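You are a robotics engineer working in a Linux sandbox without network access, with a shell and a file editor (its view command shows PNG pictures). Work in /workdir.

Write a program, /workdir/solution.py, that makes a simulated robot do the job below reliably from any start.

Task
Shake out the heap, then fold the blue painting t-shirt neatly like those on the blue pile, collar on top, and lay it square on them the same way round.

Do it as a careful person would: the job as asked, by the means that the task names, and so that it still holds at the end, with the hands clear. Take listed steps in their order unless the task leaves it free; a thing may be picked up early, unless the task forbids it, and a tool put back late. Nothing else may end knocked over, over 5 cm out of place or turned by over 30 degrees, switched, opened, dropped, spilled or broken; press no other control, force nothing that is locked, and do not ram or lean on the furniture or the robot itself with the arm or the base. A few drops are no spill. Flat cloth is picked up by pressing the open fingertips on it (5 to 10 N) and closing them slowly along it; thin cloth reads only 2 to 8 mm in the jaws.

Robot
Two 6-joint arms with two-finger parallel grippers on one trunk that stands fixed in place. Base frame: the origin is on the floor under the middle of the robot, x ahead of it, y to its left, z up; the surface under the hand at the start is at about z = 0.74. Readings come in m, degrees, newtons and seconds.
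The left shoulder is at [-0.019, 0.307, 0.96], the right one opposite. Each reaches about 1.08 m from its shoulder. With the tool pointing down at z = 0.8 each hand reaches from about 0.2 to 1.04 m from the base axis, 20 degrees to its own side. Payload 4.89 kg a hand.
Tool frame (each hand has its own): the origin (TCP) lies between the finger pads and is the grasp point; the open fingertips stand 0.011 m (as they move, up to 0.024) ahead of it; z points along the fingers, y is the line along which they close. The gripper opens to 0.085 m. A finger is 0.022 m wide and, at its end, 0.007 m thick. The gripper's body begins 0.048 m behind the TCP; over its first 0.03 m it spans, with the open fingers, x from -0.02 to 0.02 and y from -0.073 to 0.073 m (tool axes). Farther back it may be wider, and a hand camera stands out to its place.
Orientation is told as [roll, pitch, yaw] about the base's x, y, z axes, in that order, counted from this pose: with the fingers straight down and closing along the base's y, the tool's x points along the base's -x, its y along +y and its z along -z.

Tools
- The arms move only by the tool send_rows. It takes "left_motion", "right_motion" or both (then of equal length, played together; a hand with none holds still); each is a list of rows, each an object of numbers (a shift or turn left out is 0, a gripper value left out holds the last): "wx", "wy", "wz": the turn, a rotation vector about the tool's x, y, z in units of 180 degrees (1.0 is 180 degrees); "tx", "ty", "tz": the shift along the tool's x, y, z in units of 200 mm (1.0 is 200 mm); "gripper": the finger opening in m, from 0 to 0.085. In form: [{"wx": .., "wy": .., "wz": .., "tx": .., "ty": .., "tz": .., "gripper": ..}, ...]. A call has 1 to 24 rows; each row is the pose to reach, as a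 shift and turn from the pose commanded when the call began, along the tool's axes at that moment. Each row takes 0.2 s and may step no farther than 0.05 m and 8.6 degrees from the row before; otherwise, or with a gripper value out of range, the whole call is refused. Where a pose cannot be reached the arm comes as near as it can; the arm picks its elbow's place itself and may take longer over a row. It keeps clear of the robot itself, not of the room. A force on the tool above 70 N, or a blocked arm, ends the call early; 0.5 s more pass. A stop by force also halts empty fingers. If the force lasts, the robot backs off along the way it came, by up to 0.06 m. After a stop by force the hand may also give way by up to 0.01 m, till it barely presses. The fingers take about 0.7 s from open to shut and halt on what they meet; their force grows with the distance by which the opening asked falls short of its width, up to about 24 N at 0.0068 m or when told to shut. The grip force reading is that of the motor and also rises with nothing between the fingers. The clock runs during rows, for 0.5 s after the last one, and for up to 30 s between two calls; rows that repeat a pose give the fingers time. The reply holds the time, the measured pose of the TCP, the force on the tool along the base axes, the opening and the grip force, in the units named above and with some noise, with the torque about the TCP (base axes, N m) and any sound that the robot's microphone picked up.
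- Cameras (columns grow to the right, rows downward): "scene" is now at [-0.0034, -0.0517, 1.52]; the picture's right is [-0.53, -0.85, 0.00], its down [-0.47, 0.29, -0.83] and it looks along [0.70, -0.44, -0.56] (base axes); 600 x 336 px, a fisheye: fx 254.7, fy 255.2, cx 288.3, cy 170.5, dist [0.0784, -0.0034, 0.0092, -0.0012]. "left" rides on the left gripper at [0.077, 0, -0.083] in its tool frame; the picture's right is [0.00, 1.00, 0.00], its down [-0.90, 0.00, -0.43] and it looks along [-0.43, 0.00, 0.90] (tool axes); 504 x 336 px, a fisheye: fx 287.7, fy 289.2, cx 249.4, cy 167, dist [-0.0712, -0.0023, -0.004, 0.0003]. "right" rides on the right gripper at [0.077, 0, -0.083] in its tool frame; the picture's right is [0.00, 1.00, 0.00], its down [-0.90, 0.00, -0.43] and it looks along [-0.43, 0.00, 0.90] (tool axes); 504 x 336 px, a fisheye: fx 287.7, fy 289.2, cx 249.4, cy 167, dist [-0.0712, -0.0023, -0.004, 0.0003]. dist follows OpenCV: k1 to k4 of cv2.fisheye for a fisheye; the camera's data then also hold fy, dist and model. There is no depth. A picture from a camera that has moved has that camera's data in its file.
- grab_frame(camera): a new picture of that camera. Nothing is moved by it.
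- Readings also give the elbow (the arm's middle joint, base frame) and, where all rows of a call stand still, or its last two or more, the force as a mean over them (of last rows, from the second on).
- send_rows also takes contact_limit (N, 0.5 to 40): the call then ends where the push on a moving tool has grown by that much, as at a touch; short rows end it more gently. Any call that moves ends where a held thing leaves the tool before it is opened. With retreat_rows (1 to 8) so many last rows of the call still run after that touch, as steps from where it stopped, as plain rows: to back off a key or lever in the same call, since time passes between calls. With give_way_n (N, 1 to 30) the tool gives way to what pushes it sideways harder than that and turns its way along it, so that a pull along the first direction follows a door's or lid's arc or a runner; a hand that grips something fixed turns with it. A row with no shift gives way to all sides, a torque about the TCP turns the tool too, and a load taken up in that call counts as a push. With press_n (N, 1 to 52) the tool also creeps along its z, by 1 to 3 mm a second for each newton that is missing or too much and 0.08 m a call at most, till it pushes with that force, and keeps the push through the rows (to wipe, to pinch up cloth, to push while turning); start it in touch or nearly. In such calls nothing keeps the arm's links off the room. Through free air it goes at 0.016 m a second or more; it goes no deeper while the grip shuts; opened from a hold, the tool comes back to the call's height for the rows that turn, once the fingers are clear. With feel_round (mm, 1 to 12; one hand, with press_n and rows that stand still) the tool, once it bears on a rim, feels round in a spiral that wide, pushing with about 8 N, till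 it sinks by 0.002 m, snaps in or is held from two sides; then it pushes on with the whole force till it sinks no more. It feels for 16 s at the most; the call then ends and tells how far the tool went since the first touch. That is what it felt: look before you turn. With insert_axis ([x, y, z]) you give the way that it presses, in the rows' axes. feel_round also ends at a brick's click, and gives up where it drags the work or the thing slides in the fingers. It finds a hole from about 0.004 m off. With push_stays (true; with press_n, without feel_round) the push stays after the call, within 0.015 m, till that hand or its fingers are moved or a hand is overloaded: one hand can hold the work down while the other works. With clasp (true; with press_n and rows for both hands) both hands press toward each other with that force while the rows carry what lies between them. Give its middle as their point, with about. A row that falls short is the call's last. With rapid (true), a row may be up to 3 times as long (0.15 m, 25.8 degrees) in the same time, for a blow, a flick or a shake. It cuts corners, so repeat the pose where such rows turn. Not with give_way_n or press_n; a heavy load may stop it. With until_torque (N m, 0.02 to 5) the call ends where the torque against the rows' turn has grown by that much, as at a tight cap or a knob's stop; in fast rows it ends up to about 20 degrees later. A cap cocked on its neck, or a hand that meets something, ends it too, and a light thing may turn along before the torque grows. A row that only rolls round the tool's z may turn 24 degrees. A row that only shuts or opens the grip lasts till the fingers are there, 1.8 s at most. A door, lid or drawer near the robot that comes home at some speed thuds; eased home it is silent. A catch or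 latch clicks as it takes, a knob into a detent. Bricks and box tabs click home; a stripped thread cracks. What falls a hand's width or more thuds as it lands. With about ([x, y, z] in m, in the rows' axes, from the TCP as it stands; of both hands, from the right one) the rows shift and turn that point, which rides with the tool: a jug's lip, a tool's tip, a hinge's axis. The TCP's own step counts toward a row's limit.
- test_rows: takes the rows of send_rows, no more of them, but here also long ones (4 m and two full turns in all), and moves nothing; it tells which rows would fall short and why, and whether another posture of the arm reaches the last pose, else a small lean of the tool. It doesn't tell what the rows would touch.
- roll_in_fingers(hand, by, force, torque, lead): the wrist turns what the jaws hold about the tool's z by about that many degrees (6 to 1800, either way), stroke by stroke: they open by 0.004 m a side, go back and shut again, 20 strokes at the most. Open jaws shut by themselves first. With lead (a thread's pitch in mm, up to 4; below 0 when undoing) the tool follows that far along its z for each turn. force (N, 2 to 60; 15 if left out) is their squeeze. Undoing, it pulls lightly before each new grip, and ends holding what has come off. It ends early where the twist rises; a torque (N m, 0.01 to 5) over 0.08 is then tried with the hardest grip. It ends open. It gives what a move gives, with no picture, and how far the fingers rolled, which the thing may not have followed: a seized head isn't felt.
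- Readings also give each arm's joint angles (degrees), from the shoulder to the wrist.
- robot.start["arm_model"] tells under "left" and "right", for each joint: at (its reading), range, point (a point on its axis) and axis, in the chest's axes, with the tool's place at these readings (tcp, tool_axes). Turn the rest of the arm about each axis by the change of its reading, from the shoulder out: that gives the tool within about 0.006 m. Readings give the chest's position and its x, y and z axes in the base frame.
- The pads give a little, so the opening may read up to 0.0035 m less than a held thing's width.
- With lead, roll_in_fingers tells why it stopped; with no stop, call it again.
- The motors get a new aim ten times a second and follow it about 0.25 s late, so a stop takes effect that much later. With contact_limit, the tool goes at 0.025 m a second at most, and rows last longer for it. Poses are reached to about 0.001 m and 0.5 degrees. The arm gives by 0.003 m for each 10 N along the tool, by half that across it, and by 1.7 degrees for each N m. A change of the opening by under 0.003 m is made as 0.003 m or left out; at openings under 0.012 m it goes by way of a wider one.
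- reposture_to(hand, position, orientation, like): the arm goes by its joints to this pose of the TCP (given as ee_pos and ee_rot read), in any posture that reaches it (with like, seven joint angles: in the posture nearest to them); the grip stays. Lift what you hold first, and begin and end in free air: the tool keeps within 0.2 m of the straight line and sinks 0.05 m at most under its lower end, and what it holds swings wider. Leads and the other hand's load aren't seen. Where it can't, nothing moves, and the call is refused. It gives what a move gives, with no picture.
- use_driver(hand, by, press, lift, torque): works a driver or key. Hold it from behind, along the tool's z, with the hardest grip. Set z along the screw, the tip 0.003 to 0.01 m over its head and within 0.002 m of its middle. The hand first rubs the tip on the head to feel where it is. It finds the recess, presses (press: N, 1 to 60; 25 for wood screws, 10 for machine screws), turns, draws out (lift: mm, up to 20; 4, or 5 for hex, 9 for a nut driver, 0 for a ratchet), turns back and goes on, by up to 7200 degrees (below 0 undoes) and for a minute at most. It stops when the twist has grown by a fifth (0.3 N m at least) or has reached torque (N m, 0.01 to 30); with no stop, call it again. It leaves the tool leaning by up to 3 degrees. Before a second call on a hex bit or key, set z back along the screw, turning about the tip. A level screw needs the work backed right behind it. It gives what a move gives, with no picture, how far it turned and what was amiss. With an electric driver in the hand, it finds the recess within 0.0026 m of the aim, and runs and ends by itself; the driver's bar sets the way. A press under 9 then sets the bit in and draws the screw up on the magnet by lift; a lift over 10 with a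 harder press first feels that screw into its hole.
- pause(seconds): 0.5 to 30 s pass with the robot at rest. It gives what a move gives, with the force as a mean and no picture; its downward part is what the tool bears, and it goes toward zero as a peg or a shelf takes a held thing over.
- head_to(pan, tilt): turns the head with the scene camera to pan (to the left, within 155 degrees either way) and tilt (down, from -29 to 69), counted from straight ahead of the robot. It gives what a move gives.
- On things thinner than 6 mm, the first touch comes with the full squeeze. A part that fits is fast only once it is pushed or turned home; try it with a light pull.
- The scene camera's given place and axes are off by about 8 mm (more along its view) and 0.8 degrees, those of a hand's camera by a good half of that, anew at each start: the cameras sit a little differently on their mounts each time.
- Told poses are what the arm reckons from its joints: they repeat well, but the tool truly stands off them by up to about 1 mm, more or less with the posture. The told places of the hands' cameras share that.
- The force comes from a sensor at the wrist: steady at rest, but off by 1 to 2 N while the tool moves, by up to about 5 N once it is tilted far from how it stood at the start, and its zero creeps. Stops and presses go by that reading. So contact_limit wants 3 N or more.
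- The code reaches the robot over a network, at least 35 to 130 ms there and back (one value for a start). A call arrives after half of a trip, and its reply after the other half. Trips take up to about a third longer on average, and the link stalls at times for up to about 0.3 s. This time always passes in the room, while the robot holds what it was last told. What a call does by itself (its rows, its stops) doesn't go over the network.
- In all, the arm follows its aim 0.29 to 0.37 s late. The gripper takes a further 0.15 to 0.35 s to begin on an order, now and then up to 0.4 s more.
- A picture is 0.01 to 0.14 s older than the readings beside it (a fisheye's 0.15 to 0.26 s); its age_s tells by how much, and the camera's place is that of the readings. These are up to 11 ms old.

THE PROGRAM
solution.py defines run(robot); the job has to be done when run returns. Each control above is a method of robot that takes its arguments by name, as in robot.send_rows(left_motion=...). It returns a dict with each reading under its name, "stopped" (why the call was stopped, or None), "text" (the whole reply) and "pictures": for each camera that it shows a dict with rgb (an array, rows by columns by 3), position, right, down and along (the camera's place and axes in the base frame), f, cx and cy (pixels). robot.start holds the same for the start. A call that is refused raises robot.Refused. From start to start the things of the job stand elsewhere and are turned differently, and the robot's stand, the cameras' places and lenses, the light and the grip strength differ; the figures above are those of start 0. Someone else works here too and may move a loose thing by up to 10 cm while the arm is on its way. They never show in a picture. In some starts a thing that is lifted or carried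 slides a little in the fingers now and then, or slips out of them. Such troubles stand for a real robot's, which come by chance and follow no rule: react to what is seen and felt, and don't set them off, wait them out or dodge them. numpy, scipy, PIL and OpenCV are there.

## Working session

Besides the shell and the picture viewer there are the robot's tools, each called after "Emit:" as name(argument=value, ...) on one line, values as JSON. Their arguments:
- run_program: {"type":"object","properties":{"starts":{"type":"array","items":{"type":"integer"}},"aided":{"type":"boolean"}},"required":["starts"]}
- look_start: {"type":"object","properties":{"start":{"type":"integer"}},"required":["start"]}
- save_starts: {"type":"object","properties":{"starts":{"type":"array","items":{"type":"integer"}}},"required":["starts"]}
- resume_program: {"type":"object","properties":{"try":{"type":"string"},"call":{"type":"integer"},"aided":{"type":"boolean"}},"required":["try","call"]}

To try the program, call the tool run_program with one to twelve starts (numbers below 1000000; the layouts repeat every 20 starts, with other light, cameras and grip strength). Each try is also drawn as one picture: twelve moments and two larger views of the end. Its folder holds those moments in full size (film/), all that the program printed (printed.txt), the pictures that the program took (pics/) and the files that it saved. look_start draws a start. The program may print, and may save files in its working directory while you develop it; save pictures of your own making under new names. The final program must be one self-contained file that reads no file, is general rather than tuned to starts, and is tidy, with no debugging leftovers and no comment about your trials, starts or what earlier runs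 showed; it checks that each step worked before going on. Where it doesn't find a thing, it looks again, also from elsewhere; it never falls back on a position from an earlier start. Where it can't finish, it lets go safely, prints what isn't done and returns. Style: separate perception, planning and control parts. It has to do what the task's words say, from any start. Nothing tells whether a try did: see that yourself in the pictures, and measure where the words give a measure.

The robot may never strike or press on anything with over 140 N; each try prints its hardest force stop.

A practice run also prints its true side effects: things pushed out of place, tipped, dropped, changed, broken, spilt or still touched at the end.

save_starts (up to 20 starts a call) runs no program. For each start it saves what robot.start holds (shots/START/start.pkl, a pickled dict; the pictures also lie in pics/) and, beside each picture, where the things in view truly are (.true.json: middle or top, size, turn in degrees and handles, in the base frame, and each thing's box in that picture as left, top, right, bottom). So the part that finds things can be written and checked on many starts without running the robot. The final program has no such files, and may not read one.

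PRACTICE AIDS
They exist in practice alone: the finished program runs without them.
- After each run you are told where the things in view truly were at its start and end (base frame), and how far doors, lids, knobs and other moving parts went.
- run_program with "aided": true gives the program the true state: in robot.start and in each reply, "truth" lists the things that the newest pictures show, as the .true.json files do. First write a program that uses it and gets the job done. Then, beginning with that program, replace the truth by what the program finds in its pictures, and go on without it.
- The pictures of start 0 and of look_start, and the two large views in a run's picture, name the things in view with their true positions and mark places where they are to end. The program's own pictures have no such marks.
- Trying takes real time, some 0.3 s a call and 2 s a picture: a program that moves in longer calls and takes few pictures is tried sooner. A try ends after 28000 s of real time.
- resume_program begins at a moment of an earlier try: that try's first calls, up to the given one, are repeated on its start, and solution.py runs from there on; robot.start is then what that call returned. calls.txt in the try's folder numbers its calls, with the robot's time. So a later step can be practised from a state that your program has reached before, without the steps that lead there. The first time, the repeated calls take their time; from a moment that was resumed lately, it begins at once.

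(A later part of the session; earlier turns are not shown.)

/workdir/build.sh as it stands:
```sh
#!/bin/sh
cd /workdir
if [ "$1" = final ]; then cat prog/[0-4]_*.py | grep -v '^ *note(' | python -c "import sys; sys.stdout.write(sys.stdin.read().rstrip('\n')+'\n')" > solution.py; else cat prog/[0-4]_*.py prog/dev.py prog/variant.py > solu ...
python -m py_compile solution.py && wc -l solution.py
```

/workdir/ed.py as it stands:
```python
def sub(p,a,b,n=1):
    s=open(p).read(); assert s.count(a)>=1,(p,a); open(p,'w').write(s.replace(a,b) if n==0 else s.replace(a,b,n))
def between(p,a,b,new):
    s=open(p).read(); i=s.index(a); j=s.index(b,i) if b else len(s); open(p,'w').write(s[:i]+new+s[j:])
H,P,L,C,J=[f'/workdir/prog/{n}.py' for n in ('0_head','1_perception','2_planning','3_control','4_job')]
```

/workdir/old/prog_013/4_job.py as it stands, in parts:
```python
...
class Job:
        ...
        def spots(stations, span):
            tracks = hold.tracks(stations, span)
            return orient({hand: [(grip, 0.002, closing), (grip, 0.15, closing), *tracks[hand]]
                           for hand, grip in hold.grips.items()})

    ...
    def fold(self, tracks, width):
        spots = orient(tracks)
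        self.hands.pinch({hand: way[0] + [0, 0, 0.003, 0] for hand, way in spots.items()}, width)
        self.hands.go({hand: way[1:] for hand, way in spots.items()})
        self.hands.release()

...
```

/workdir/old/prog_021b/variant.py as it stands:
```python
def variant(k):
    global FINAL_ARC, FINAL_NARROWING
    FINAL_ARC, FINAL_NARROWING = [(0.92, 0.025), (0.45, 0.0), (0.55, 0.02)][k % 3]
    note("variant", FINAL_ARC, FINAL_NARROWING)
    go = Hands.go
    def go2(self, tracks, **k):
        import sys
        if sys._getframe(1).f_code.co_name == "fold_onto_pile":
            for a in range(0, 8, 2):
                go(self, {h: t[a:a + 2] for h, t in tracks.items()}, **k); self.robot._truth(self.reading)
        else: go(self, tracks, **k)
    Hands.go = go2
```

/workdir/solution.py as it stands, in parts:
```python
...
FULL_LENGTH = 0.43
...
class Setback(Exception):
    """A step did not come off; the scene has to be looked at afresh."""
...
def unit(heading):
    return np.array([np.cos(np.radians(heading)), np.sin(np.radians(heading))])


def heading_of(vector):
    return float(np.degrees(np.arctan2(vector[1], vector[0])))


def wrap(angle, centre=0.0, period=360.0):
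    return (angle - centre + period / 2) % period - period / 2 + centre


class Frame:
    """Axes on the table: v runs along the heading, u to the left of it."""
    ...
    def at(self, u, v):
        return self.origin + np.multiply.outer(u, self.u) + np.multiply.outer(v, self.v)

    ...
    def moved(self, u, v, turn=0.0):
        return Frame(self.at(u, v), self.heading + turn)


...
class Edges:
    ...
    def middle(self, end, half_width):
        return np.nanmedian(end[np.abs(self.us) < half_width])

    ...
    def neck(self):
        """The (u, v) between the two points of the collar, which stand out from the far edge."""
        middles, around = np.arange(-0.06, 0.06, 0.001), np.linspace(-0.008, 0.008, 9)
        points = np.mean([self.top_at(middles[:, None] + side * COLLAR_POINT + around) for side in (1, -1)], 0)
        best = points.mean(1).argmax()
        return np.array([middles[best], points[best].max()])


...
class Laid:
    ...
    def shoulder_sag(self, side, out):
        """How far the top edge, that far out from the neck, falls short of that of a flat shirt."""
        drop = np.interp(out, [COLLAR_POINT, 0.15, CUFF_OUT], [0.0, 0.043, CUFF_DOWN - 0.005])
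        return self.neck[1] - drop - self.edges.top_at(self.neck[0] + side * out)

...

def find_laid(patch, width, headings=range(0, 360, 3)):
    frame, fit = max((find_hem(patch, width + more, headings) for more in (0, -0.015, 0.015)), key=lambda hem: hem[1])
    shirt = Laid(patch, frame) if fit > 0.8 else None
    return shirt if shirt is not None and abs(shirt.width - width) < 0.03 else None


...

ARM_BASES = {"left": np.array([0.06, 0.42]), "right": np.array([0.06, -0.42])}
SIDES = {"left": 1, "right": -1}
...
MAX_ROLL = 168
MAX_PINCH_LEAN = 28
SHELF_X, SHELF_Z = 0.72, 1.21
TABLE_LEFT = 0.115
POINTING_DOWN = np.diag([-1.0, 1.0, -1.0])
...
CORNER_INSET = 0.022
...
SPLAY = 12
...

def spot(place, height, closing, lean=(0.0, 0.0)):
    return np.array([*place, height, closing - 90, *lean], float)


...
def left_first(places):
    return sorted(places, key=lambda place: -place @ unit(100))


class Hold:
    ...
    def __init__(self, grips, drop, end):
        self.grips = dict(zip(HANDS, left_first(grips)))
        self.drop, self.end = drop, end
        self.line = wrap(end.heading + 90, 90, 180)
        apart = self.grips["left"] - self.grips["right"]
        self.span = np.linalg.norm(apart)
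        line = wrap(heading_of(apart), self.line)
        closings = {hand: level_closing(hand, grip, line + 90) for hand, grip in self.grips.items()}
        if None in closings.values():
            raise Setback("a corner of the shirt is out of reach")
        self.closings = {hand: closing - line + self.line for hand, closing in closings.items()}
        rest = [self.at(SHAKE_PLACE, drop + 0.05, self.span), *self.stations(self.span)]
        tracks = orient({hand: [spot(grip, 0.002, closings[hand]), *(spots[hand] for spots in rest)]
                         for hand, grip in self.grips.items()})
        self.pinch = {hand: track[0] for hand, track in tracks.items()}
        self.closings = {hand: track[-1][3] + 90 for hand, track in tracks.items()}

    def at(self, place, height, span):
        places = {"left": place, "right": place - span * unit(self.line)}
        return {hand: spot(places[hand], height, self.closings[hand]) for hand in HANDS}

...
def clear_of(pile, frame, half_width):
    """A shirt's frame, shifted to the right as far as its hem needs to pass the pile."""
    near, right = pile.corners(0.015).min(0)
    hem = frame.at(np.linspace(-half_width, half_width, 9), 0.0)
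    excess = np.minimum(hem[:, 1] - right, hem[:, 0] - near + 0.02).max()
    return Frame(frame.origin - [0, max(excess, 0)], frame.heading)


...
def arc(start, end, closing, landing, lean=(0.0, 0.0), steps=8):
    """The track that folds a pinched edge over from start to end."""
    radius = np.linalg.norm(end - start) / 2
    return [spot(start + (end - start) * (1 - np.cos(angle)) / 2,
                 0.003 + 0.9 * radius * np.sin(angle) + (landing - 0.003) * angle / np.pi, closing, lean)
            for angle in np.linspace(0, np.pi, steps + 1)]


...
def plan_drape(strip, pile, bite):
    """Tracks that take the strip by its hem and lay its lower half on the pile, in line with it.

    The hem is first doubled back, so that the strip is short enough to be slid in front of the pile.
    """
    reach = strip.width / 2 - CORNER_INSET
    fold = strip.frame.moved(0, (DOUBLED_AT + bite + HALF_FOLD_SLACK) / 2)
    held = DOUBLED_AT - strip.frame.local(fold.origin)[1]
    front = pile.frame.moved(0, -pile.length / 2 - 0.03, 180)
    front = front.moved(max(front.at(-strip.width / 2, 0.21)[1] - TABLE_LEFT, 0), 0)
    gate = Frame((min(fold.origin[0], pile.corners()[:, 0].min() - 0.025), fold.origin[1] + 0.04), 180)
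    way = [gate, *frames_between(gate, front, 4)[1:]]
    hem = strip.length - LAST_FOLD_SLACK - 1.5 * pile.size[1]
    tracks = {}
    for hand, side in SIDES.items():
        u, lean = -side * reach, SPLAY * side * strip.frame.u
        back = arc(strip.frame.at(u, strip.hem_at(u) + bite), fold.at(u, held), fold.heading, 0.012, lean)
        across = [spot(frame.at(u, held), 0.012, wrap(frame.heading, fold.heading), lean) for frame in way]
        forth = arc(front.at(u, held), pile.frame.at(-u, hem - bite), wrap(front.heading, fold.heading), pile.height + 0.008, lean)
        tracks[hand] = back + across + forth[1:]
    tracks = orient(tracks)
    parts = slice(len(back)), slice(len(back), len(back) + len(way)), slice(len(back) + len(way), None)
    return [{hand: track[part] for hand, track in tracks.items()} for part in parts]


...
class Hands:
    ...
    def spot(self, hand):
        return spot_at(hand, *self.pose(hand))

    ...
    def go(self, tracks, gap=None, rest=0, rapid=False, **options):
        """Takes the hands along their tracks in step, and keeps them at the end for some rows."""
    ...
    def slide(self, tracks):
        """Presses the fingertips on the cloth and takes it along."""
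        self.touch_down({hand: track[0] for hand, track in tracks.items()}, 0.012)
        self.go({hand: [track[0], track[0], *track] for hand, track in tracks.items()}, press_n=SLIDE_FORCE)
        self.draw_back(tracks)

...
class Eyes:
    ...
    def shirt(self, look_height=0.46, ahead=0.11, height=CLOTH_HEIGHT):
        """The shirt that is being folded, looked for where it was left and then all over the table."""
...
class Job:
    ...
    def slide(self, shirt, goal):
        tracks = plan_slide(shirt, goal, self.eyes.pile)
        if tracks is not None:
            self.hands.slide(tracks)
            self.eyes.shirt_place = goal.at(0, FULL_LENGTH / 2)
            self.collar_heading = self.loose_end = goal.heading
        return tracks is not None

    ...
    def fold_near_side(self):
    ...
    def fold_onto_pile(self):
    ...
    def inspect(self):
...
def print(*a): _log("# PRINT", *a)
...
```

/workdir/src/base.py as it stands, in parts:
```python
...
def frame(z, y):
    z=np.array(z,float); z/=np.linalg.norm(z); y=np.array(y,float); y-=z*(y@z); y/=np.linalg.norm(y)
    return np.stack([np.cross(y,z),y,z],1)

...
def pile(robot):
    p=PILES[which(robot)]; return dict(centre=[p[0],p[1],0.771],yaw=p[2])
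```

View /workdir/view/s.png

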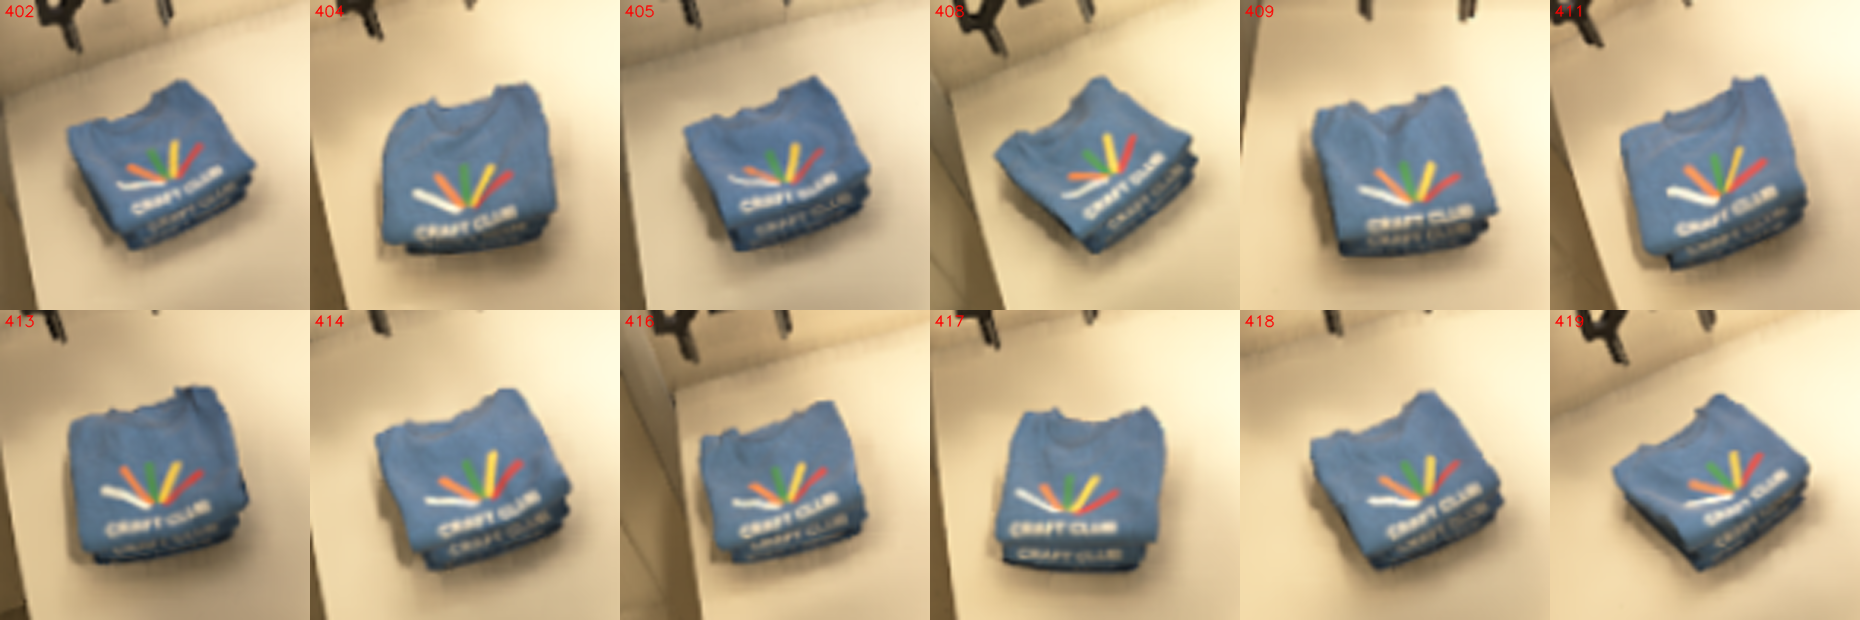

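```bash
cd /workdir && cp -r prog old/prog_023 && echo 'def variant(k): pass' > prog/variant.py && cat > e27.py <<'E'
from ed import *
sub(L,'key=lambda place: -place @ unit(100))','key=lambda place: -place @ unit(ABREAST))')
sub(L,'''        self.span = np.linalg.norm(apart)
''','''        if abs(wrap(heading_of(apart) - ABREAST)) > 76:
            raise Setback("the arms would be in each other's way")
        self.span = np.linalg.norm(apart)
''')
sub(L,'MAX_PINCH_LEAN = 28\n','MAX_PINCH_LEAN = 28\nABREAST = 66\n')
E
python e27.py && ./build.sh final && python -m pyflakes solution.py 2>&1 | head; awk 'length>120{print FILENAME":"FNR": "length}' solution.py; python - <<'E'
import ast,re
s=open('/workdir/solution.py').read(); t=ast.parse(s)
names=set()
for n in ast.walk(t):
    if isinstance(n,(ast.FunctionDef,ast.ClassDef)): names.add(n.name)
    if isinstance(n,ast.Name) and isinstance(n.ctx,ast.Store): names.add(n.id)
    if isinstance(n,ast.Attribute) and isinstance(n.ctx,ast.Store): names.add(n.attr)
    if isinstance(n,ast.arg): names.add(n.arg)
print([n for n in names if len(re.findall(r'\b'+n+r'\b',s))<2])
E
```

```text
1357 solution.py
python3.13: No module named pyflakes
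solution.py:324: 123
solution.py:369: 122
solution.py:745: 122
solution.py:752: 123
solution.py:818: 131
solution.py:1344: 125
['run']
```

```bash
cd /workdir && for n in 324 369 745 752 818 1344; do sed -n ${n}p solution.py; done; sed -n '/^# -* the job/,$p' solution.py
```

```text
        self.lies_open = self.length > FULL_LENGTH - 0.05 and all(self.shoulder_sag(side, 0.09) < 0.03 for side in (1, -1))
        return np.array([offset, offset + slope * self.neck[1]]) if -0.024 < bulge.min() and bulge.max() < 0.016 else None
    return 1 if sum((second.at(0, v) - first.at(0, v)) @ first.u for first, second in zip(frames, frames[1:])) > 0 else -1
    frames = [shirt.frame] + [clear_of(pile, middle.moved(0, -FULL_LENGTH / 2), shirt.width / 2) for middle in middles[1:]]
        forth = arc(front.at(u, held), pile.frame.at(-u, hem - bite), wrap(front.heading, fold.heading), pile.height + 0.008, lean)
                                 for short, height in ((0.16, max(at[2], 0.4)), (0.0, 0.04))] for hand, at in spots.items()})
# ------------------------------------------------------------------- the job

TAUT = 1.2
MAX_SPAN = 0.56
UNFOLDED_SPAN = 0.42
SETTLING = 0.012
CORNER_BITE = 0.014
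DRAPE_BITE = 0.008
MAX_SHAKES = 4
MAX_HEM_SHAKES = 7
MAX_DANGLES = 2
SLEEVE_LEEWAY = (0.025, 0.036, 0.038, 0.044)
PATIENCE = 4
LAST_RESTART = 900
TIME_LIMIT = 1400


class Job:
    """Each step looks first, checks what the step before has done, and tells which step comes next."""

    def __init__(self, robot):
        self.hands = Hands(robot)
        self.eyes = Eyes(robot, self.hands)
        self.misses = self.shakes = self.dangles = self.sleeve_rounds = 0
        self.state = "heaped"
        self.loose_end = None
        self.collar_heading = 0.0
        self.body_width = BODY_WIDTH

    def do(self):
        step = self.survey
        while step is not None:
            if self.hands.reading["time_s"] > TIME_LIMIT or self.misses > 2 * PATIENCE:
                raise Lost("the shirt is not folded and stacked")
            try:
                step = step()
                self.misses = 0
            except Setback as setback:
                print("Trying again:", setback)
                self.misses += 1
                self.put_down()
                if self.misses == PATIENCE and self.eyes.pile is not None:
                    step = self.start_over("that step does not come off")

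    @property
    def bite(self):
        """How far in from an edge to pinch: farther after a miss."""
        return EDGE_BITE + 0.005 * (self.misses % PATIENCE)

    @property
    def strip_width(self):
        return self.eyes.pile.size[0] - SETTLING

    def survey(self):
        self.eyes.survey()
        return self.open_out

    def open_out(self):
        """Shakes the shirt out by two corners, then by its hem, till it lies open and face down."""
        patch = self.eyes.shirt()
        shirt = find_laid(patch, BODY_WIDTH)
        if self.state in ("shaken", "laid") and shirt is not None and shirt.lies_open and not shirt.face_up:
            if self.slide(shirt, SIDE_FOLD_FRAME):
                return self.fold_near_side
        corners = corners_of(patch, self.eyes.pile)
        for hold, state in self.holds(patch, shirt, corners):
            if hold is not None and self.misses < PATIENCE:
                self.shake_out(hold)
                self.state = state
                break
        else:
            end = farthest_pair(corners)[0] if self.loose_end is None else foremost(corners, self.loose_end)
            self.dangle(inside(patch, end, self.bite + 0.004), 0.002)
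        return self.open_out

    def holds(self, patch, shirt, corners):
        """Two-handed holds that should open the shirt further, the best first, and the states that they lead to."""
        bite, pair = self.bite + 0.01, farthest_pair(corners)
        if shirt is not None and self.shakes < MAX_HEM_SHAKES:
            yield plan_hem_hold(patch, shirt.hem_ends(), shirt.face_up, self.bite + 0.008), "laid"
        hem = find_hem_edge(patch) if self.state == "shaken" else None
        if hem is not None:
            yield plan_hem_hold(patch, hem, patch.printed.sum() > 100, bite), "laid"
        if self.state == "heaped":
            yield plan_hold(patch, pair, bite, HEAP_DROP, LAY_ENDS["any"]), "shaken"
        elif self.state == "dangled":
            if np.linalg.norm(pair[0] - pair[1]) > UNFOLDED_SPAN or self.dangles >= MAX_DANGLES:
                yield plan_hold(patch, pair, bite, FULL_DROP, LAY_ENDS["away"]), "shaken"
        elif self.state != "folded" and self.shakes < MAX_SHAKES:
            yield plan_hold(patch, trailing_pair(corners, self.loose_end), bite, FULL_DROP, LAY_ENDS["away"]), "shaken"

    def dangle(self, grip, height):
        """Lifts the shirt by one point, shakes its folds out and lays it down in a line."""
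        hands = self.hands
        lift, stroke = plan_dangle(grip, height)
        hands.pinch({"right": lift["right"][0]}, clearance=0.1)
        hands.go(lift, rest=2)
        hands.shake({"right": lift["right"][-1]})
        hands.go(stroke)
        hands.release()
        self.state, self.loose_end = "dangled", DANGLE_END.heading + 180
        self.shakes, self.dangles = 0, self.dangles + 1
        self.eyes.shirt_place = DANGLE_END.at(0, -0.24)

    def shake_out(self, hold):
        """Lifts the shirt with both hands, draws it taut, shakes it and lays it out on the table."""
        hands, span = self.hands, max(hold.span - 0.04, 0.2)
        hands.pinch(hold.pinch, clearance=0.13 if self.state == "heaped" else 0.08)
        hands.go(hold.lift(span), rest=4)
        hands.move(hold.aloft(span), rest=3)
        slack, tension = hands.tension(hold.line), 0.0
        while span < MAX_SPAN and tension < TAUT:
            span += 0.025
            hands.move(hold.aloft(span), rest=3)
            tension = hands.tension(hold.line) - slack
        span -= np.clip(0.008 * (tension - TAUT), 0, 0.02)
        hands.shake(hold.aloft(span))
        hands.go(hold.stroke(span))
        hands.release()
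        self.loose_end = hold.end.heading + 180
        self.shakes, self.dangles, self.sleeve_rounds = self.shakes + 1, 0, 0
        self.eyes.shirt_place = hold.middle_when_laid(span)

    def slide(self, shirt, goal):
        tracks = plan_slide(shirt, goal, self.eyes.pile)
        if tracks is not None:
            self.hands.slide(tracks)
            self.eyes.shirt_place = goal.at(0, FULL_LENGTH / 2)
            self.collar_heading = self.loose_end = goal.heading
        return tracks is not None

    def flat_shirt(self, width):
        """The shirt, if it lies face down at full length and is about that wide."""
        shirt = find_laid(self.eyes.shirt(), width, self.collar_heading + np.arange(-81, 82, 3))
        if shirt is None or shirt.face_up or shirt.length < FULL_LENGTH - 0.06:
            return None
        return shirt

    def start_over(self, reason):
        print("Starting over:", reason)
        self.state, self.shakes, self.dangles = "folded", 0, 0
        return self.open_out

    def spread_sleeves(self, shirt, sides):
        """Frees the cuffs of rolled sleeves and draws them out flat."""
        self.sleeve_rounds += 1
        rolled = [side for side in sides if not shirt.shoulder_is_bunched(side)]
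        for side in rolled:
            self.hands.carry(plan_sleeve_lift(shirt, side, self.bite + 0.003), clearance=0.08)
        if rolled:
            shirt = Laid(self.eyes.shirt(), shirt.frame)
        for side in sides:
            self.hands.carry(plan_sleeve_pull(shirt, side, self.bite + 0.006), clearance=0.08)

    def fold_near_side(self):
        shirt = self.flat_shirt(BODY_WIDTH)
        if shirt is None:
            return self.fold_far_side if self.state == "folded" else self.open_out
        if not shirt.lies_at(SIDE_FOLD_FRAME):
            return self.open_out
        rumpled = [side for side in (-1, 1) if not shirt.sleeve_is_flat(side, SLEEVE_LEEWAY[self.sleeve_rounds])]
        if rumpled and self.sleeve_rounds < len(SLEEVE_LEEWAY) - 1:
            self.spread_sleeves(shirt, rumpled)
            return self.fold_near_side
        if rumpled or abs(shirt.neck[0]) > 0.022:
            return self.start_over("the shoulders do not lie flat")
        self.state, self.body_width = "folded", shirt.width
        half = self.strip_width / 2
        self.hands.carry(plan_side_fold(shirt, -1, -half, shirt.neck[0] - half, self.bite))
        return self.fold_far_side

    def fold_far_side(self):
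        """Makes the strip as wide as the pile, and keeps the collar in its middle as far as that allows."""
        width = self.strip_width
        shirt = self.flat_shirt((self.body_width + width) / 2)
        if shirt is None:
            return self.drape
        crease = shirt.crease(-1)
        if crease is None or abs(shirt.neck[0] - crease[1] - width / 2) > 0.026:
            return self.start_over("the first side is not folded straight")
        at_neck = np.clip(2 * shirt.neck[0] - crease[1], crease[1] + width - 0.008, crease[1] + width + 0.008)
        self.hands.carry(plan_side_fold(shirt, 1, crease[0] + width, at_neck, self.bite))
        return self.drape

    def drape(self):
        """Turns the strip to where both hands reach all of it, and lays its lower half on the pile."""
        hands, eyes = self.hands, self.eyes
        strip = self.flat_shirt(self.strip_width)
        if strip is None or not strip.is_neat_strip():
            return self.start_over("the sides are not folded straight")
        if not strip.lies_at(DRAPE_FRAME):
            if not self.slide(strip, DRAPE_FRAME):
                return self.start_over("the hem is out of reach")
            eyes.find_pile(eyes.pile.frame.origin, eyes.pile.height)
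            return self.drape
        back, across, forth = plan_drape(strip, eyes.pile, self.bite + DRAPE_BITE)
        hands.pinch({hand: track[0] for hand, track in back.items()})
        hands.go({hand: track[1:] for hand, track in back.items()})
        eyes.shirt_place = eyes.pile.frame.at(0, -0.2)
        hands.shove(across)
        hands.go(forth)
        hands.release()
        self.loose_end = eyes.pile.frame.heading + 180
        return self.fold_onto_pile

    def fold_onto_pile(self):
        hands, eyes = self.hands, self.eyes
        top = Draped(eyes.shirt(0.34, 0.03, 0.008), eyes.pile)
        if not top.in_line:
            return self.start_over("the strip does not lie in line with the pile")
        tracks = plan_last_fold(top, eyes.pile, self.bite + CORNER_BITE)
        hands.gather(tracks, CORNER_JAWS)
        self.state = "stacked"
        try:
            hands.go({hand: track[2:] for hand, track in tracks.items()})
            hands.release()
        except Setback:
            self.put_down()
        return self.inspect if self.state == "stacked" else self.open_out

    def inspect(self):
        eyes, pile = self.eyes, self.eyes.pile
        faults = ", ".join(faults_on_pile(eyes.pile_seen_by, pile, eyes.over_pile(pile.frame.origin, 0.28)))
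        if not faults:
            return None
        if self.hands.reading["time_s"] > LAST_RESTART:
            raise Lost(f"the shirt is folded, but {faults}")
        self.start_over(faults)
        return self.take_off

    def take_off(self):
        """Lifts the shirt off the pile again, unless enough of it lies on the table to take it by."""
        pile = self.eyes.pile
        camera = self.eyes.over_pile(pile.frame.origin, 0.34)
        if self.misses < 3 and not find_patches(camera, CLOTH_HEIGHT, pile.silhouette(camera)):
            self.dangle(pile.frame.at(0, 0.065 - 0.04 * self.misses), pile.height + PACKAGE_THICKNESS / 2)
        return self.open_out

    def put_down(self):
        """Lets go of the shirt; if it is held high, it is first laid in the middle of the table."""
        hands = self.hands
        spots = {hand: hands.spot(hand) for hand in HANDS if hand in hands.holding and hands.grips_cloth(hand)}
        hands.holding = set()
        with suppress(Setback):
            if any(at[2] > 0.22 for at in spots.values()):
                hands.move({hand: spots.get(hand, PARKED[hand]) for hand in HANDS}, rapid=True)
                shift = PUT_DOWN_END.origin - next(iter(spots.values()))[:2]
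                hands.go({hand: [spot(at[:2] + shift - short * PUT_DOWN_END.v, height, at[3] + 90)
                                 for short, height in ((0.16, max(at[2], 0.4)), (0.0, 0.04))] for hand, at in spots.items()})
                self.state, self.loose_end, self.eyes.shirt_place = "folded", PUT_DOWN_END.heading + 180, WORK_PLACE
        with suppress(Setback):
            hands.holding = set(HANDS)
            hands.release()


def run(robot):
    job = Job(robot)
    try:
        job.do()
    except Lost as trouble:
        job.put_down()
        print("Not done:", trouble)
```

```bash
cd /workdir && cat > e28.py <<'E'
from ed import *
sub(P,'''        self.lies_open = self.length > FULL_LENGTH - 0.05 and all(self.shoulder_sag(side, 0.09) < 0.03 for side in (1, -1))
''','''        self.lies_open = (self.length > FULL_LENGTH - 0.04
                          and all(self.shoulder_sag(side, 0.09) < 0.03 for side in (1, -1)))
''')
sub(P,'''        return np.array([offset, offset + slope * self.neck[1]]) if -0.024 < bulge.min() and bulge.max() < 0.016 else None
''','''        straight = -0.024 < bulge.min() and bulge.max() < 0.016
        return np.array([offset, offset + slope * self.neck[1]]) if straight else None
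''')
sub(P,'''def find_laid(patch, width, headings=range(0, 360, 3)):
''','''def find_laid(patch, width, headings=range(0, 360, 3)):
    """The shirt, if it lies with a straight hem of about that width and its collar toward one of the headings."""
''')
sub(L,'''    return 1 if sum((second.at(0, v) - first.at(0, v)) @ first.u for first, second in zip(frames, frames[1:])) > 0 else -1
''','''    drift = sum((second.at(0, v) - first.at(0, v)) @ first.u for first, second in zip(frames, frames[1:]))
    return 1 if drift > 0 else -1
''')
sub(L,'''    frames = [shirt.frame] + [clear_of(pile, middle.moved(0, -FULL_LENGTH / 2), shirt.width / 2) for middle in middles[1:]]
''','''    hems = [middle.moved(0, -FULL_LENGTH / 2) for middle in middles[1:]]
    frames = [shirt.frame] + [clear_of(pile, hem, shirt.width / 2) for hem in hems]
''')
sub(L,'''        forth = arc(front.at(u, held), pile.frame.at(-u, hem - bite), wrap(front.heading, fold.heading), pile.height + 0.008, lean)
''','''        forth = arc(front.at(u, held), pile.frame.at(-u, hem - bite), wrap(front.heading, fold.heading),
                    pile.height + 0.008, lean)
''')
between(L,'ARM_BASES = {','def spot(place','''# The arms, and the furniture that they keep off.
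ARM_BASES = {"left": np.array([0.06, 0.42]), "right": np.array([0.06, -0.42])}
SIDES = {"left": 1, "right": -1}
SHOULDER_Z = 0.96
ARM_OFFSET = 0.134
WRIST_LINK = 0.1
TIP_TO_WRIST = 0.266
TCP_TO_TIP = 0.024
MAX_STRETCH = 0.8
MAX_ROLL = 168
MAX_PINCH_LEAN = 28
ABREAST = 66  # heading from the right hand to the left one that leaves the arms most room
POINTING_DOWN = np.diag([-1.0, 1.0, -1.0])
SHELF_X, SHELF_Z = 0.72, 1.21
TABLE_FRONT, TABLE_LEFT = 0.325, 0.115

# Where both hands reach what each step needs: the left hand's places for shaking
# and at the ends of the strokes that lay the shirt out, and the hem for the folds.
WORK_PLACE = np.array([0.56, -0.45])
SHAKE_PLACE = np.array([0.55, -0.3])
LAY_ENDS = {"any": Frame((0.72, -0.3), 0), "away": Frame((0.768, -0.29), 3), "toward": Frame((0.36, -0.355), 188)}
DANGLE_END = Frame((0.5, -0.83), -90)
PUT_DOWN_END = Frame((0.62, -0.37), 0)
SIDE_FOLD_FRAME = Frame((0.525, -0.32), -82)
DRAPE_FRAME = Frame((0.755, -0.38), 182)

# How far the shirt hangs down when it is held by its sleeves and by its hem.
HEAP_DROP = 0.3
FULL_DROP = FULL_LENGTH + 0.01

# Allowances for the cloth that a rounded fold takes up; for the sides, at the hem and at the neck.
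SIDE_FOLD_SLACK = {-1: np.array([0.011, 0.02]), 1: np.array([0.005, 0.021])}
HALF_FOLD_SLACK = 0.014
LAST_FOLD_SLACK = 0.011
ROLL_BACK = 0.012

# The grips on the sleeves, on the strip's hem and on its shoulders.
SLEEVE_GRIP = 0.15
SLEEVE_STRETCH = 0.008
HEM_INSET = 0.022
HEM_SPLAY = 12
DOUBLED_AT = 0.37
CORNER_SKEW = 20
CORNER_BACK = 0.042
CORNER_JAWS = 0.036
CORNER_LEAN = 4
CORNER_SPREAD = 0.005
FINAL_ROLL = 175
FINAL_SPLAY = 45


''')
sub(L,'strip.width / 2 - CORNER_INSET','strip.width / 2 - HEM_INSET')
sub(L,'-side * reach, SPLAY * side','-side * reach, HEM_SPLAY * side')
between(J,'TAUT = 1.2','class Job','''TAUT = 1.2  # newtons between the hands
MAX_SPAN = 0.56
UNFOLDED_SPAN = 0.42
SETTLING = 0.012  # by how much the strip widens when it is doubled
EDGE_BITE = 0.008
CORNER_BITE = 0.014
DRAPE_BITE = 0.008
SLEEVE_LEEWAY = (0.025, 0.036, 0.038, 0.044)  # after each round of spreading

# How long one way is tried before another, and the seconds for the whole job.
MAX_SHAKES = 4
MAX_HEM_SHAKES = 7
MAX_DANGLES = 2
PATIENCE = 4
LAST_RESTART = 900
TIME_LIMIT = 1400


''')
sub(J,'''    """Each step looks first, checks what the step before has done, and tells which step comes next."""
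''','''    """Each step looks first, checks what the step before has done, and tells which step comes next.

    The state tells what was last done to the shirt: it is "heaped" as found, "dangled" by one point,
    "shaken" by two corners, "laid" out by its hem, "folded" in part, or "stacked". The loose end is
    the heading in which it trailed when it was put down.
    """
''')
sub(J,'''    def slide(self, shirt, goal):
''','''    def slide(self, shirt, goal):
        """Slides the shirt to another frame, and tells whether the hands could reach for that."""
''')
sub(J,'''    def fold_near_side(self):
''','''    def fold_near_side(self):
        """Spreads the sleeves, and folds the side that is nearer to the robot onto the shirt's back."""
''')
sub(J,'''    def fold_onto_pile(self):
''','''    def fold_onto_pile(self):
        """Folds the upper half over the lower one, which brings the collar and the print on top."""
''')
sub(J,'''    def inspect(self):
''','''    def inspect(self):
        """Ends the job if the shirt lies neat and square on the pile."""
''')
sub(J,'''                hands.go({hand: [spot(at[:2] + shift - short * PUT_DOWN_END.v, height, at[3] + 90)
                                 for short, height in ((0.16, max(at[2], 0.4)), (0.0, 0.04))] for hand, at in spots.items()})
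''','''                hands.go({hand: [spot(at[:2] + shift - 0.16 * PUT_DOWN_END.v, max(at[2], 0.4), at[3] + 90),
                                 spot(at[:2] + shift, 0.04, at[3] + 90)] for hand, at in spots.items()})
''')
E
python e28.py && ./build.sh && timeout 550 python m2.py 2>&1 | grep -v "'grip', 'grip'" | cut -c1-400 | head -24; ./build.sh final; awk 'length>120{print FILENAME":"FNR": "length}' solution.py; grep -n "note\|open(\|pickle\|import" solution.py; tail -c 200 solution.py | cat -A | tail -4
```

```text
1442 solution.py
   shake 0.39 28.6   shake 0.43 31.4   shake 0.48 34.2   again 0.25 22.2   again 0.45 33.4   again 0.55 39.0   dangle (0.5, -0.3) 17.2   dangle (0.36, -0.4) 17.4   dangle (0.58, -0.76) 18.6   dangle (0.5, -0.84) 19.0   dangle (0.38, 0.05) 18.4   dangle (0.8, -0.3) 18.2   diag 0.46 22.2   diag 0.52 26.4   trail ((0.75, -0.3), (0.47, -0.67)) 22.4
call 214 t 409.6 {'left': array([ 0.54, -0.29,  1.26]), 'right': array([ 0.57, -0.71,  1.25])} {'close': (np.float64(0.016), 'w3', 'elbow', 3)}
   trail ((0.48, -0.43), (0.77, -0.78)) 22.6   trail ((0.55, -0.37), (0.47, -0.66)) 30.6   trail ((0.36, -0.3), (0.36, -0.6)) 30.6   put ('left',) 7.2   put ('right',) 8.6   put ('left', 'right') 6.4
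call 291 t 556.0 {'left': array([ 0.36, -0.36,  0.78]), 'right': array([ 0.4 , -0.64,  0.78])} {'right shelf/wall': ('grip', 7, array([ 0.82, -0.56,  1.31]))}
   hem False 22.8
call 295 t 565.6 {'left': array([ 0.39, -0.37,  0.83]), 'right': array([ 0.73, -0.56,  0.83])} {'close': (np.float64(0.024), 'w1', 'upper', 6)}
   slide 9.0
call 308 t 592.6 {'left': array([ 0.36, -0.35,  0.78]), 'right': array([ 0.4 , -0.64,  0.78])} {'right shelf/wall': ('grip', 7, array([ 0.82, -0.56,  1.31]))}
   hem again 22.8   hem True 22.4   slide 11.2   hem again 22.6   sleeve 7.4   sleeve 7.2   pull 7.2   pull 6.8   side1 10.0   side2 10.0   slide 10.40 [ 0.705 -0.018] -7.0
   drape 19.0
   last 14.8   off 18.01 [ 0.811 -0.124] 2.0
   drape 18.4
   last 14.8   off 19.03 [ 0.727 -0.118] 10.0
   drape 17.8
   last 15.0   off 18.04 [ 0.663 -0.058] -15.0
   drape 19.0
   last 15.0   off 17.66 [ 0.794 -0.119] 3.0
   drape 17.8
   last 14.8   off 19.08 [ 0.773 -0.039] 20.0
   drape 18.2
   last 14.6   off 19.09 [ 0.659 -0.066] 11.0
   drape 17.8
   last 15.0   off 17.610 [ 0.681 -0.061] -19.0
   drape 19.0
1379 solution.py
6:from contextlib import suppress
7:from dataclasses import dataclass
9:import cv2
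10:import numpy as np
11:from scipy import ndimage, optimize
12:from scipy.spatial.transform import Rotation
        job.do()$
    except Lost as trouble:$
        job.put_down()$
        print("Not done:", trouble)$
```

Emit:
run_program(starts=[500,501,503,506,507,510,512,515,524,533,536,539], aided=false)

```text
start 500: the program ran to its end; ended at 280 s after 149 calls; force stops 0; side effects: none; picture: runs/024_start500/film.png
truly, at the start (base frame, m): blue painting t-shirt middle [0.592, -0.39, 0.772], its own corners (two of the hem, then the upper outer ends) [[0.671, -0.384, 0.741], [0.599, -0.393, 0.741], [0.543, -0.291, 0.741], [0.647, -0.466, 0.741]], the middle of its top edge [0.508, -0.366, 0.745], 20% lying open
truly, at the end (base frame, m): blue painting t-shirt middle [0.694, -0.016, 0.796], its own corners (two of the hem, then the upper outer ends) [[0.773, 0.005, 0.801], [0.769, -0.042, 0.803], [0.716, 0.012, 0.8], [0.716, -0.052, 0.8]], the middle of its top edge [0.792, -0.033, 0.783], 27% lying open; folded blue t-shirt middle [0.705, -0.018, 0.771], turned -97.0 degrees; folded blue t-shirt middle [0.715, -0.022, 0.75], turned -99.0 degrees; light switch rocker middle [1.084, -0.05, 1.193], turned to 7.0 degrees (shut -7.0, open 7.0)
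truly, parts that move: door lever turns from 0 (shut) to 40 (open) degrees: -0 at the start, -0 to -0 on the way, -0 at the end; light switch rocker turns from -7 (shut) to 7 (open) degrees: 7 at the start, 7 to 7 on the way, 7 at the end

start 501: the program ran to its end; ended at 245 s after 126 calls; force stops 0; side effects: none; picture: runs/024_start501/film.png
truly, at the start (base frame, m): blue painting t-shirt middle [0.592, -0.39, 0.772], its own corners (two of the hem, then the upper outer ends) [[0.671, -0.384, 0.741], [0.599, -0.393, 0.741], [0.543, -0.291, 0.741], [0.647, -0.466, 0.741]], the middle of its top edge [0.508, -0.366, 0.745], 20% lying open; folded blue t-shirt middle [0.811, -0.124, 0.771], turned -88.0 degrees; folded blue t-shirt middle [0.821, -0.119, 0.75], turned -90.0 degrees
truly, at the end (base frame, m): blue painting t-shirt middle [0.798, -0.126, 0.796], its own corners (two of the hem, then the upper outer ends) [[0.885, -0.09, 0.801], [0.883, -0.148, 0.796], [0.824, -0.102, 0.79], [0.82, -0.149, 0.803]], the middle of its top edge [0.904, -0.118, 0.785], 27% lying open; folded blue t-shirt middle [0.811, -0.124, 0.771], turned -88.0 degrees; folded blue t-shirt middle [0.821, -0.119, 0.75], turned -90.0 degrees; light switch rocker middle [1.084, -0.05, 1.193], turned to 7.0 degrees (shut -7.0, open 7.0)
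truly, parts that move: door lever turns from 0 (shut) to 40 (open) degrees: -0 at the start, -0 to -0 on the way, -0 at the end; light switch rocker turns from -7 (shut) to 7 (open) degrees: 7 at the start, 7 to 7 on the way, 7 at the end

start 503: the program ran to its end; ended at 278 s after 146 calls; force stops 0; side effects: none; picture: runs/024_start503/film.png
truly, at the start (base frame, m): blue painting t-shirt middle [0.592, -0.39, 0.772], its own corners (two of the hem, then the upper outer ends) [[0.671, -0.384, 0.741], [0.599, -0.393, 0.741], [0.543, -0.291, 0.741], [0.647, -0.466, 0.741]], the middle of its top edge [0.508, -0.366, 0.745], 20% lying open; folded blue t-shirt middle [0.728, -0.118, 0.771], turned -80.0 degrees; folded blue t-shirt middle [0.739, -0.106, 0.75], turned -83.0 degrees
truly, at the end (base frame, m): blue painting t-shirt middle [0.711, -0.111, 0.799], its own corners (two of the hem, then the upper outer ends) [[0.799, -0.083, 0.795], [0.79, -0.172, 0.79], [0.714, -0.153, 0.802], [0.677, -0.084, 0.799]], the middle of its top edge [0.82, -0.086, 0.785], 27% lying open; folded blue t-shirt middle [0.728, -0.118, 0.771], turned -80.0 degrees; folded blue t-shirt middle [0.739, -0.106, 0.75], turned -83.0 degrees; light switch rocker middle [1.084, -0.05, 1.193], turned to 7.0 degrees (shut -7.0, open 7.0)
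truly, parts that move: light switch rocker turns from -7 (shut) to 7 (open) degrees: 7 at the start, 7 to 7 on the way, 7 at the end

start 506: the program ran to its end; ended at 241 s after 126 calls; force stops 0; side effects: none; picture: runs/024_start506/film.png
truly, at the start (base frame, m): blue painting t-shirt middle [0.592, -0.39, 0.772], its own corners (two of the hem, then the upper outer ends) [[0.671, -0.384, 0.741], [0.599, -0.393, 0.741], [0.543, -0.291, 0.741], [0.647, -0.466, 0.741]], the middle of its top edge [0.508, -0.366, 0.745], 20% lying open
truly, at the end (base frame, m): blue painting t-shirt middle [0.782, -0.12, 0.795], its own corners (two of the hem, then the upper outer ends) [[0.865, -0.091, 0.794], [0.875, -0.15, 0.796], [0.799, -0.099, 0.798], [0.799, -0.161, 0.804]], the middle of its top edge [0.889, -0.114, 0.783], 28% lying open; folded blue t-shirt middle [0.794, -0.119, 0.771], turned -87.0 degrees; folded blue t-shirt middle [0.806, -0.114, 0.75], turned -89.0 degrees; light switch rocker middle [1.084, -0.05, 1.193], turned to 7.0 degrees (shut -7.0, open 7.0)
truly, parts that move: light switch rocker turns from -7 (shut) to 7 (open) degrees: 7 at the start, 7 to 7 on the way, 7 at the end; door lever turns from 0 (shut) to 40 (open) degrees: -0 at the start, -0 to -0 on the way, -0 at the end

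start 507: the program ran to its end; ended at 257 s after 127 calls; force stops 0; side effects: none; picture: runs/024_start507/film.png
truly, at the start (base frame, m): blue painting t-shirt middle [0.592, -0.39, 0.772], its own corners (two of the hem, then the upper outer ends) [[0.671, -0.384, 0.741], [0.599, -0.393, 0.741], [0.543, -0.291, 0.741], [0.647, -0.466, 0.741]], the middle of its top edge [0.508, -0.366, 0.745], 20% lying open; folded blue t-shirt middle [0.706, -0.058, 0.771], turned -87.0 degrees; folded blue t-shirt middle [0.716, -0.053, 0.75], turned -90.0 degrees
truly, at the end (base frame, m): blue painting t-shirt middle [0.695, -0.054, 0.795], its own corners (two of the hem, then the upper outer ends) [[0.775, -0.029, 0.794], [0.77, -0.089, 0.791], [0.725, -0.034, 0.796], [0.728, -0.093, 0.795]], the middle of its top edge [0.812, -0.048, 0.783], 29% lying open; folded blue t-shirt middle [0.706, -0.058, 0.771], turned -87.0 degrees; folded blue t-shirt middle [0.716, -0.053, 0.75], turned -90.0 degrees
truly, parts that move: door lever turns from 0 (shut) to 40 (open) degrees: -0 at the start, -0 to -0 on the way, -0 at the end; light switch rocker turns from -7 (shut) to 7 (open) degrees: 7 at the start, 7 to 7 on the way, 7 at the end

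start 510: the program ran to its end; ended at 258 s after 137 calls; force stops 0; side effects: none; picture: runs/024_start510/film.png
truly, at the start (base frame, m): blue painting t-shirt middle [0.592, -0.39, 0.772], its own corners (two of the hem, then the upper outer ends) [[0.671, -0.384, 0.741], [0.599, -0.393, 0.741], [0.543, -0.291, 0.741], [0.647, -0.466, 0.741]], the middle of its top edge [0.508, -0.366, 0.745], 20% lying open; folded blue t-shirt middle [0.681, -0.061, 0.771], turned -109.0 degrees; folded blue t-shirt middle [0.691, -0.059, 0.75], turned -111.0 degrees
truly, at the end (base frame, m): blue painting t-shirt middle [0.677, -0.055, 0.796], its own corners (two of the hem, then the upper outer ends) [[0.776, -0.045, 0.795], [0.753, -0.075, 0.798], [0.682, -0.063, 0.799], [0.685, -0.102, 0.799]], the middle of its top edge [0.778, -0.082, 0.783], 28% lying open; folded blue t-shirt middle [0.681, -0.061, 0.771], turned -109.0 degrees; folded blue t-shirt middle [0.691, -0.059, 0.75], turned -111.0 degrees
truly, parts that move: light switch rocker turns from -7 (shut) to 7 (open) degrees: 7 at the start, 7 to 7 on the way, 7 at the end

start 512: the program ran to its end; ended at 284 s after 149 calls; force stops 0; side effects: none; picture: runs/024_start512/film.png
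truly, at the start (base frame, m): blue painting t-shirt middle [0.592, -0.39, 0.772], its own corners (two of the hem, then the upper outer ends) [[0.671, -0.384, 0.741], [0.599, -0.393, 0.741], [0.543, -0.291, 0.741], [0.647, -0.466, 0.741]], the middle of its top edge [0.508, -0.366, 0.745], 20% lying open; folded blue t-shirt middle [0.783, -0.106, 0.771], turned -62.0 degrees; folded blue t-shirt middle [0.79, -0.102, 0.75], turned -64.0 degrees
truly, at the end (base frame, m): blue painting t-shirt middle [0.765, -0.104, 0.795], its own corners (two of the hem, then the upper outer ends) [[0.838, -0.044, 0.796], [0.855, -0.083, 0.795], [0.762, -0.108, 0.786], [0.79, -0.124, 0.808]], the middle of its top edge [0.861, -0.055, 0.783], 27% lying open; folded blue t-shirt middle [0.783, -0.106, 0.771], turned -62.0 degrees; folded blue t-shirt middle [0.79, -0.102, 0.75], turned -64.0 degrees; light switch rocker middle [1.084, -0.05, 1.193], turned to 7.0 degrees (shut -7.0, open 7.0)
truly, parts that move: light switch rocker turns from -7 (shut) to 7 (open) degrees: 7 at the start, 7 to 7 on the way, 7 at the end; door lever turns from 0 (shut) to 40 (open) degrees: -0 at the start, -0 to -0 on the way, -0 at the end

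start 515: the program ran to its end; ended at 292 s after 147 calls; force stops 0; side effects: none; picture: runs/024_start515/film.png
truly, at the start (base frame, m): blue painting t-shirt middle [0.592, -0.39, 0.772], its own corners (two of the hem, then the upper outer ends) [[0.671, -0.384, 0.741], [0.599, -0.393, 0.741], [0.543, -0.291, 0.741], [0.647, -0.466, 0.741]], the middle of its top edge [0.508, -0.366, 0.745], 20% lying open; folded blue t-shirt middle [0.656, -0.06, 0.771], turned -74.0 degrees; folded blue t-shirt middle [0.665, -0.048, 0.75], turned -76.0 degrees
truly, at the end (base frame, m): blue painting t-shirt middle [0.646, -0.059, 0.797], its own corners (two of the hem, then the upper outer ends) [[0.73, -0.023, 0.798], [0.736, -0.059, 0.802], [0.653, -0.041, 0.791], [0.659, -0.052, 0.8]], the middle of its top edge [0.745, -0.029, 0.785], 26% lying open; folded blue t-shirt middle [0.656, -0.06, 0.771], turned -74.0 degrees; folded blue t-shirt middle [0.665, -0.048, 0.75], turned -76.0 degrees

start 524: the program ran to its end; ended at 282 s after 146 calls; force stops 0; side effects: none; picture: runs/024_start524/film.png
truly, at the start (base frame, m): blue painting t-shirt middle [0.598, -0.369, 0.772], its own corners (two of the hem, then the upper outer ends) [[0.519, -0.376, 0.741], [0.591, -0.367, 0.741], [0.647, -0.468, 0.741], [0.543, -0.294, 0.741]], the middle of its top edge [0.682, -0.394, 0.745], 20% lying open; folded blue t-shirt middle [0.663, -0.058, 0.771], turned -105.0 degrees; folded blue t-shirt middle [0.672, -0.058, 0.75], turned -108.0 degrees
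truly, at the end (base frame, m): blue painting t-shirt middle [0.651, -0.054, 0.798], its own corners (two of the hem, then the upper outer ends) [[0.707, -0.066, 0.791], [0.715, -0.074, 0.789], [0.677, -0.044, 0.79], [0.674, -0.088, 0.805]], the middle of its top edge [0.761, -0.069, 0.783], 26% lying open; folded blue t-shirt middle [0.663, -0.058, 0.771], turned -105.0 degrees; folded blue t-shirt middle [0.672, -0.058, 0.75], turned -108.0 degrees
Trying again: the cloth is not in the fingers

start 533: the program ran to its end; ended at 245 s after 127 calls; force stops 0; side effects: none; picture: runs/024_start533/film.png
truly, at the start (base frame, m): blue painting t-shirt middle [0.598, -0.369, 0.772], its own corners (two of the hem, then the upper outer ends) [[0.519, -0.376, 0.741], [0.591, -0.367, 0.741], [0.647, -0.468, 0.741], [0.543, -0.294, 0.741]], the middle of its top edge [0.682, -0.394, 0.745], 20% lying open; folded blue t-shirt middle [0.655, -0.052, 0.771], turned -97.0 degrees; folded blue t-shirt middle [0.664, -0.056, 0.75], turned -100.0 degrees
truly, at the end (base frame, m): blue painting t-shirt middle [0.641, -0.047, 0.797], its own corners (two of the hem, then the upper outer ends) [[0.709, -0.032, 0.785], [0.711, -0.075, 0.792], [0.641, -0.055, 0.787], [0.688, -0.075, 0.804]], the middle of its top edge [0.756, -0.063, 0.783], 28% lying open; folded blue t-shirt middle [0.655, -0.052, 0.771], turned -97.0 degrees; folded blue t-shirt middle [0.664, -0.056, 0.75], turned -100.0 degrees

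start 536: the program ran to its end; ended at 267 s after 134 calls; force stops 0; side effects: none; picture: runs/024_start536/film.png
truly, at the start (base frame, m): blue painting t-shirt middle [0.598, -0.369, 0.772], its own corners (two of the hem, then the upper outer ends) [[0.519, -0.376, 0.741], [0.591, -0.367, 0.741], [0.647, -0.468, 0.741], [0.543, -0.294, 0.741]], the middle of its top edge [0.682, -0.394, 0.745], 20% lying open; folded blue t-shirt middle [0.781, -0.004, 0.771], turned -91.0 degrees; folded blue t-shirt middle [0.791, -0.001, 0.75], turned -93.0 degrees
truly, at the end (base frame, m): blue painting t-shirt middle [0.769, 0.0, 0.797], its own corners (two of the hem, then the upper outer ends) [[0.826, 0.011, 0.788], [0.841, -0.011, 0.791], [0.796, 0.021, 0.796], [0.817, -0.035, 0.807]], the middle of its top edge [0.879, 0.006, 0.783], 27% lying open; folded blue t-shirt middle [0.781, -0.004, 0.771], turned -91.0 degrees; folded blue t-shirt middle [0.791, -0.001, 0.75], turned -93.0 degrees; light switch rocker middle [1.084, -0.05, 1.193], turned to 7.0 degrees (shut -7.0, open 7.0)
truly, parts that move: light switch rocker turns from -7 (shut) to 7 (open) degrees: 7 at the start, 7 to 7 on the way, 7 at the end; door lever turns from 0 (shut) to 40 (open) degrees: -0 at the start, -0 to -0 on the way, -0 at the end

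start 539: the program ran to its end; ended at 253 s after 130 calls; force stops 0; side effects: none; picture: runs/024_start539/film.png
truly, at the start (base frame, m): blue painting t-shirt middle [0.598, -0.369, 0.772], its own corners (two of the hem, then the upper outer ends) [[0.519, -0.376, 0.741], [0.591, -0.367, 0.741], [0.647, -0.468, 0.741], [0.543, -0.294, 0.741]], the middle of its top edge [0.682, -0.394, 0.745], 20% lying open
truly, at the end (base frame, m): blue painting t-shirt middle [0.755, -0.136, 0.797], its own corners (two of the hem, then the upper outer ends) [[0.807, -0.098, 0.79], [0.824, -0.138, 0.786], [0.749, -0.115, 0.788], [0.78, -0.164, 0.806]], the middle of its top edge [0.87, -0.11, 0.783], 28% lying open; folded blue t-shirt middle [0.769, -0.133, 0.771], turned -76.0 degrees; folded blue t-shirt middle [0.779, -0.121, 0.75], turned -78.0 degrees; light switch rocker middle [1.084, -0.05, 1.193], turned to 7.0 degrees (shut -7.0, open 7.0)
truly, parts that move: light switch rocker turns from -7 (shut) to 7 (open) degrees: 7 at the start, 7 to 7 on the way, 7 at the end
```

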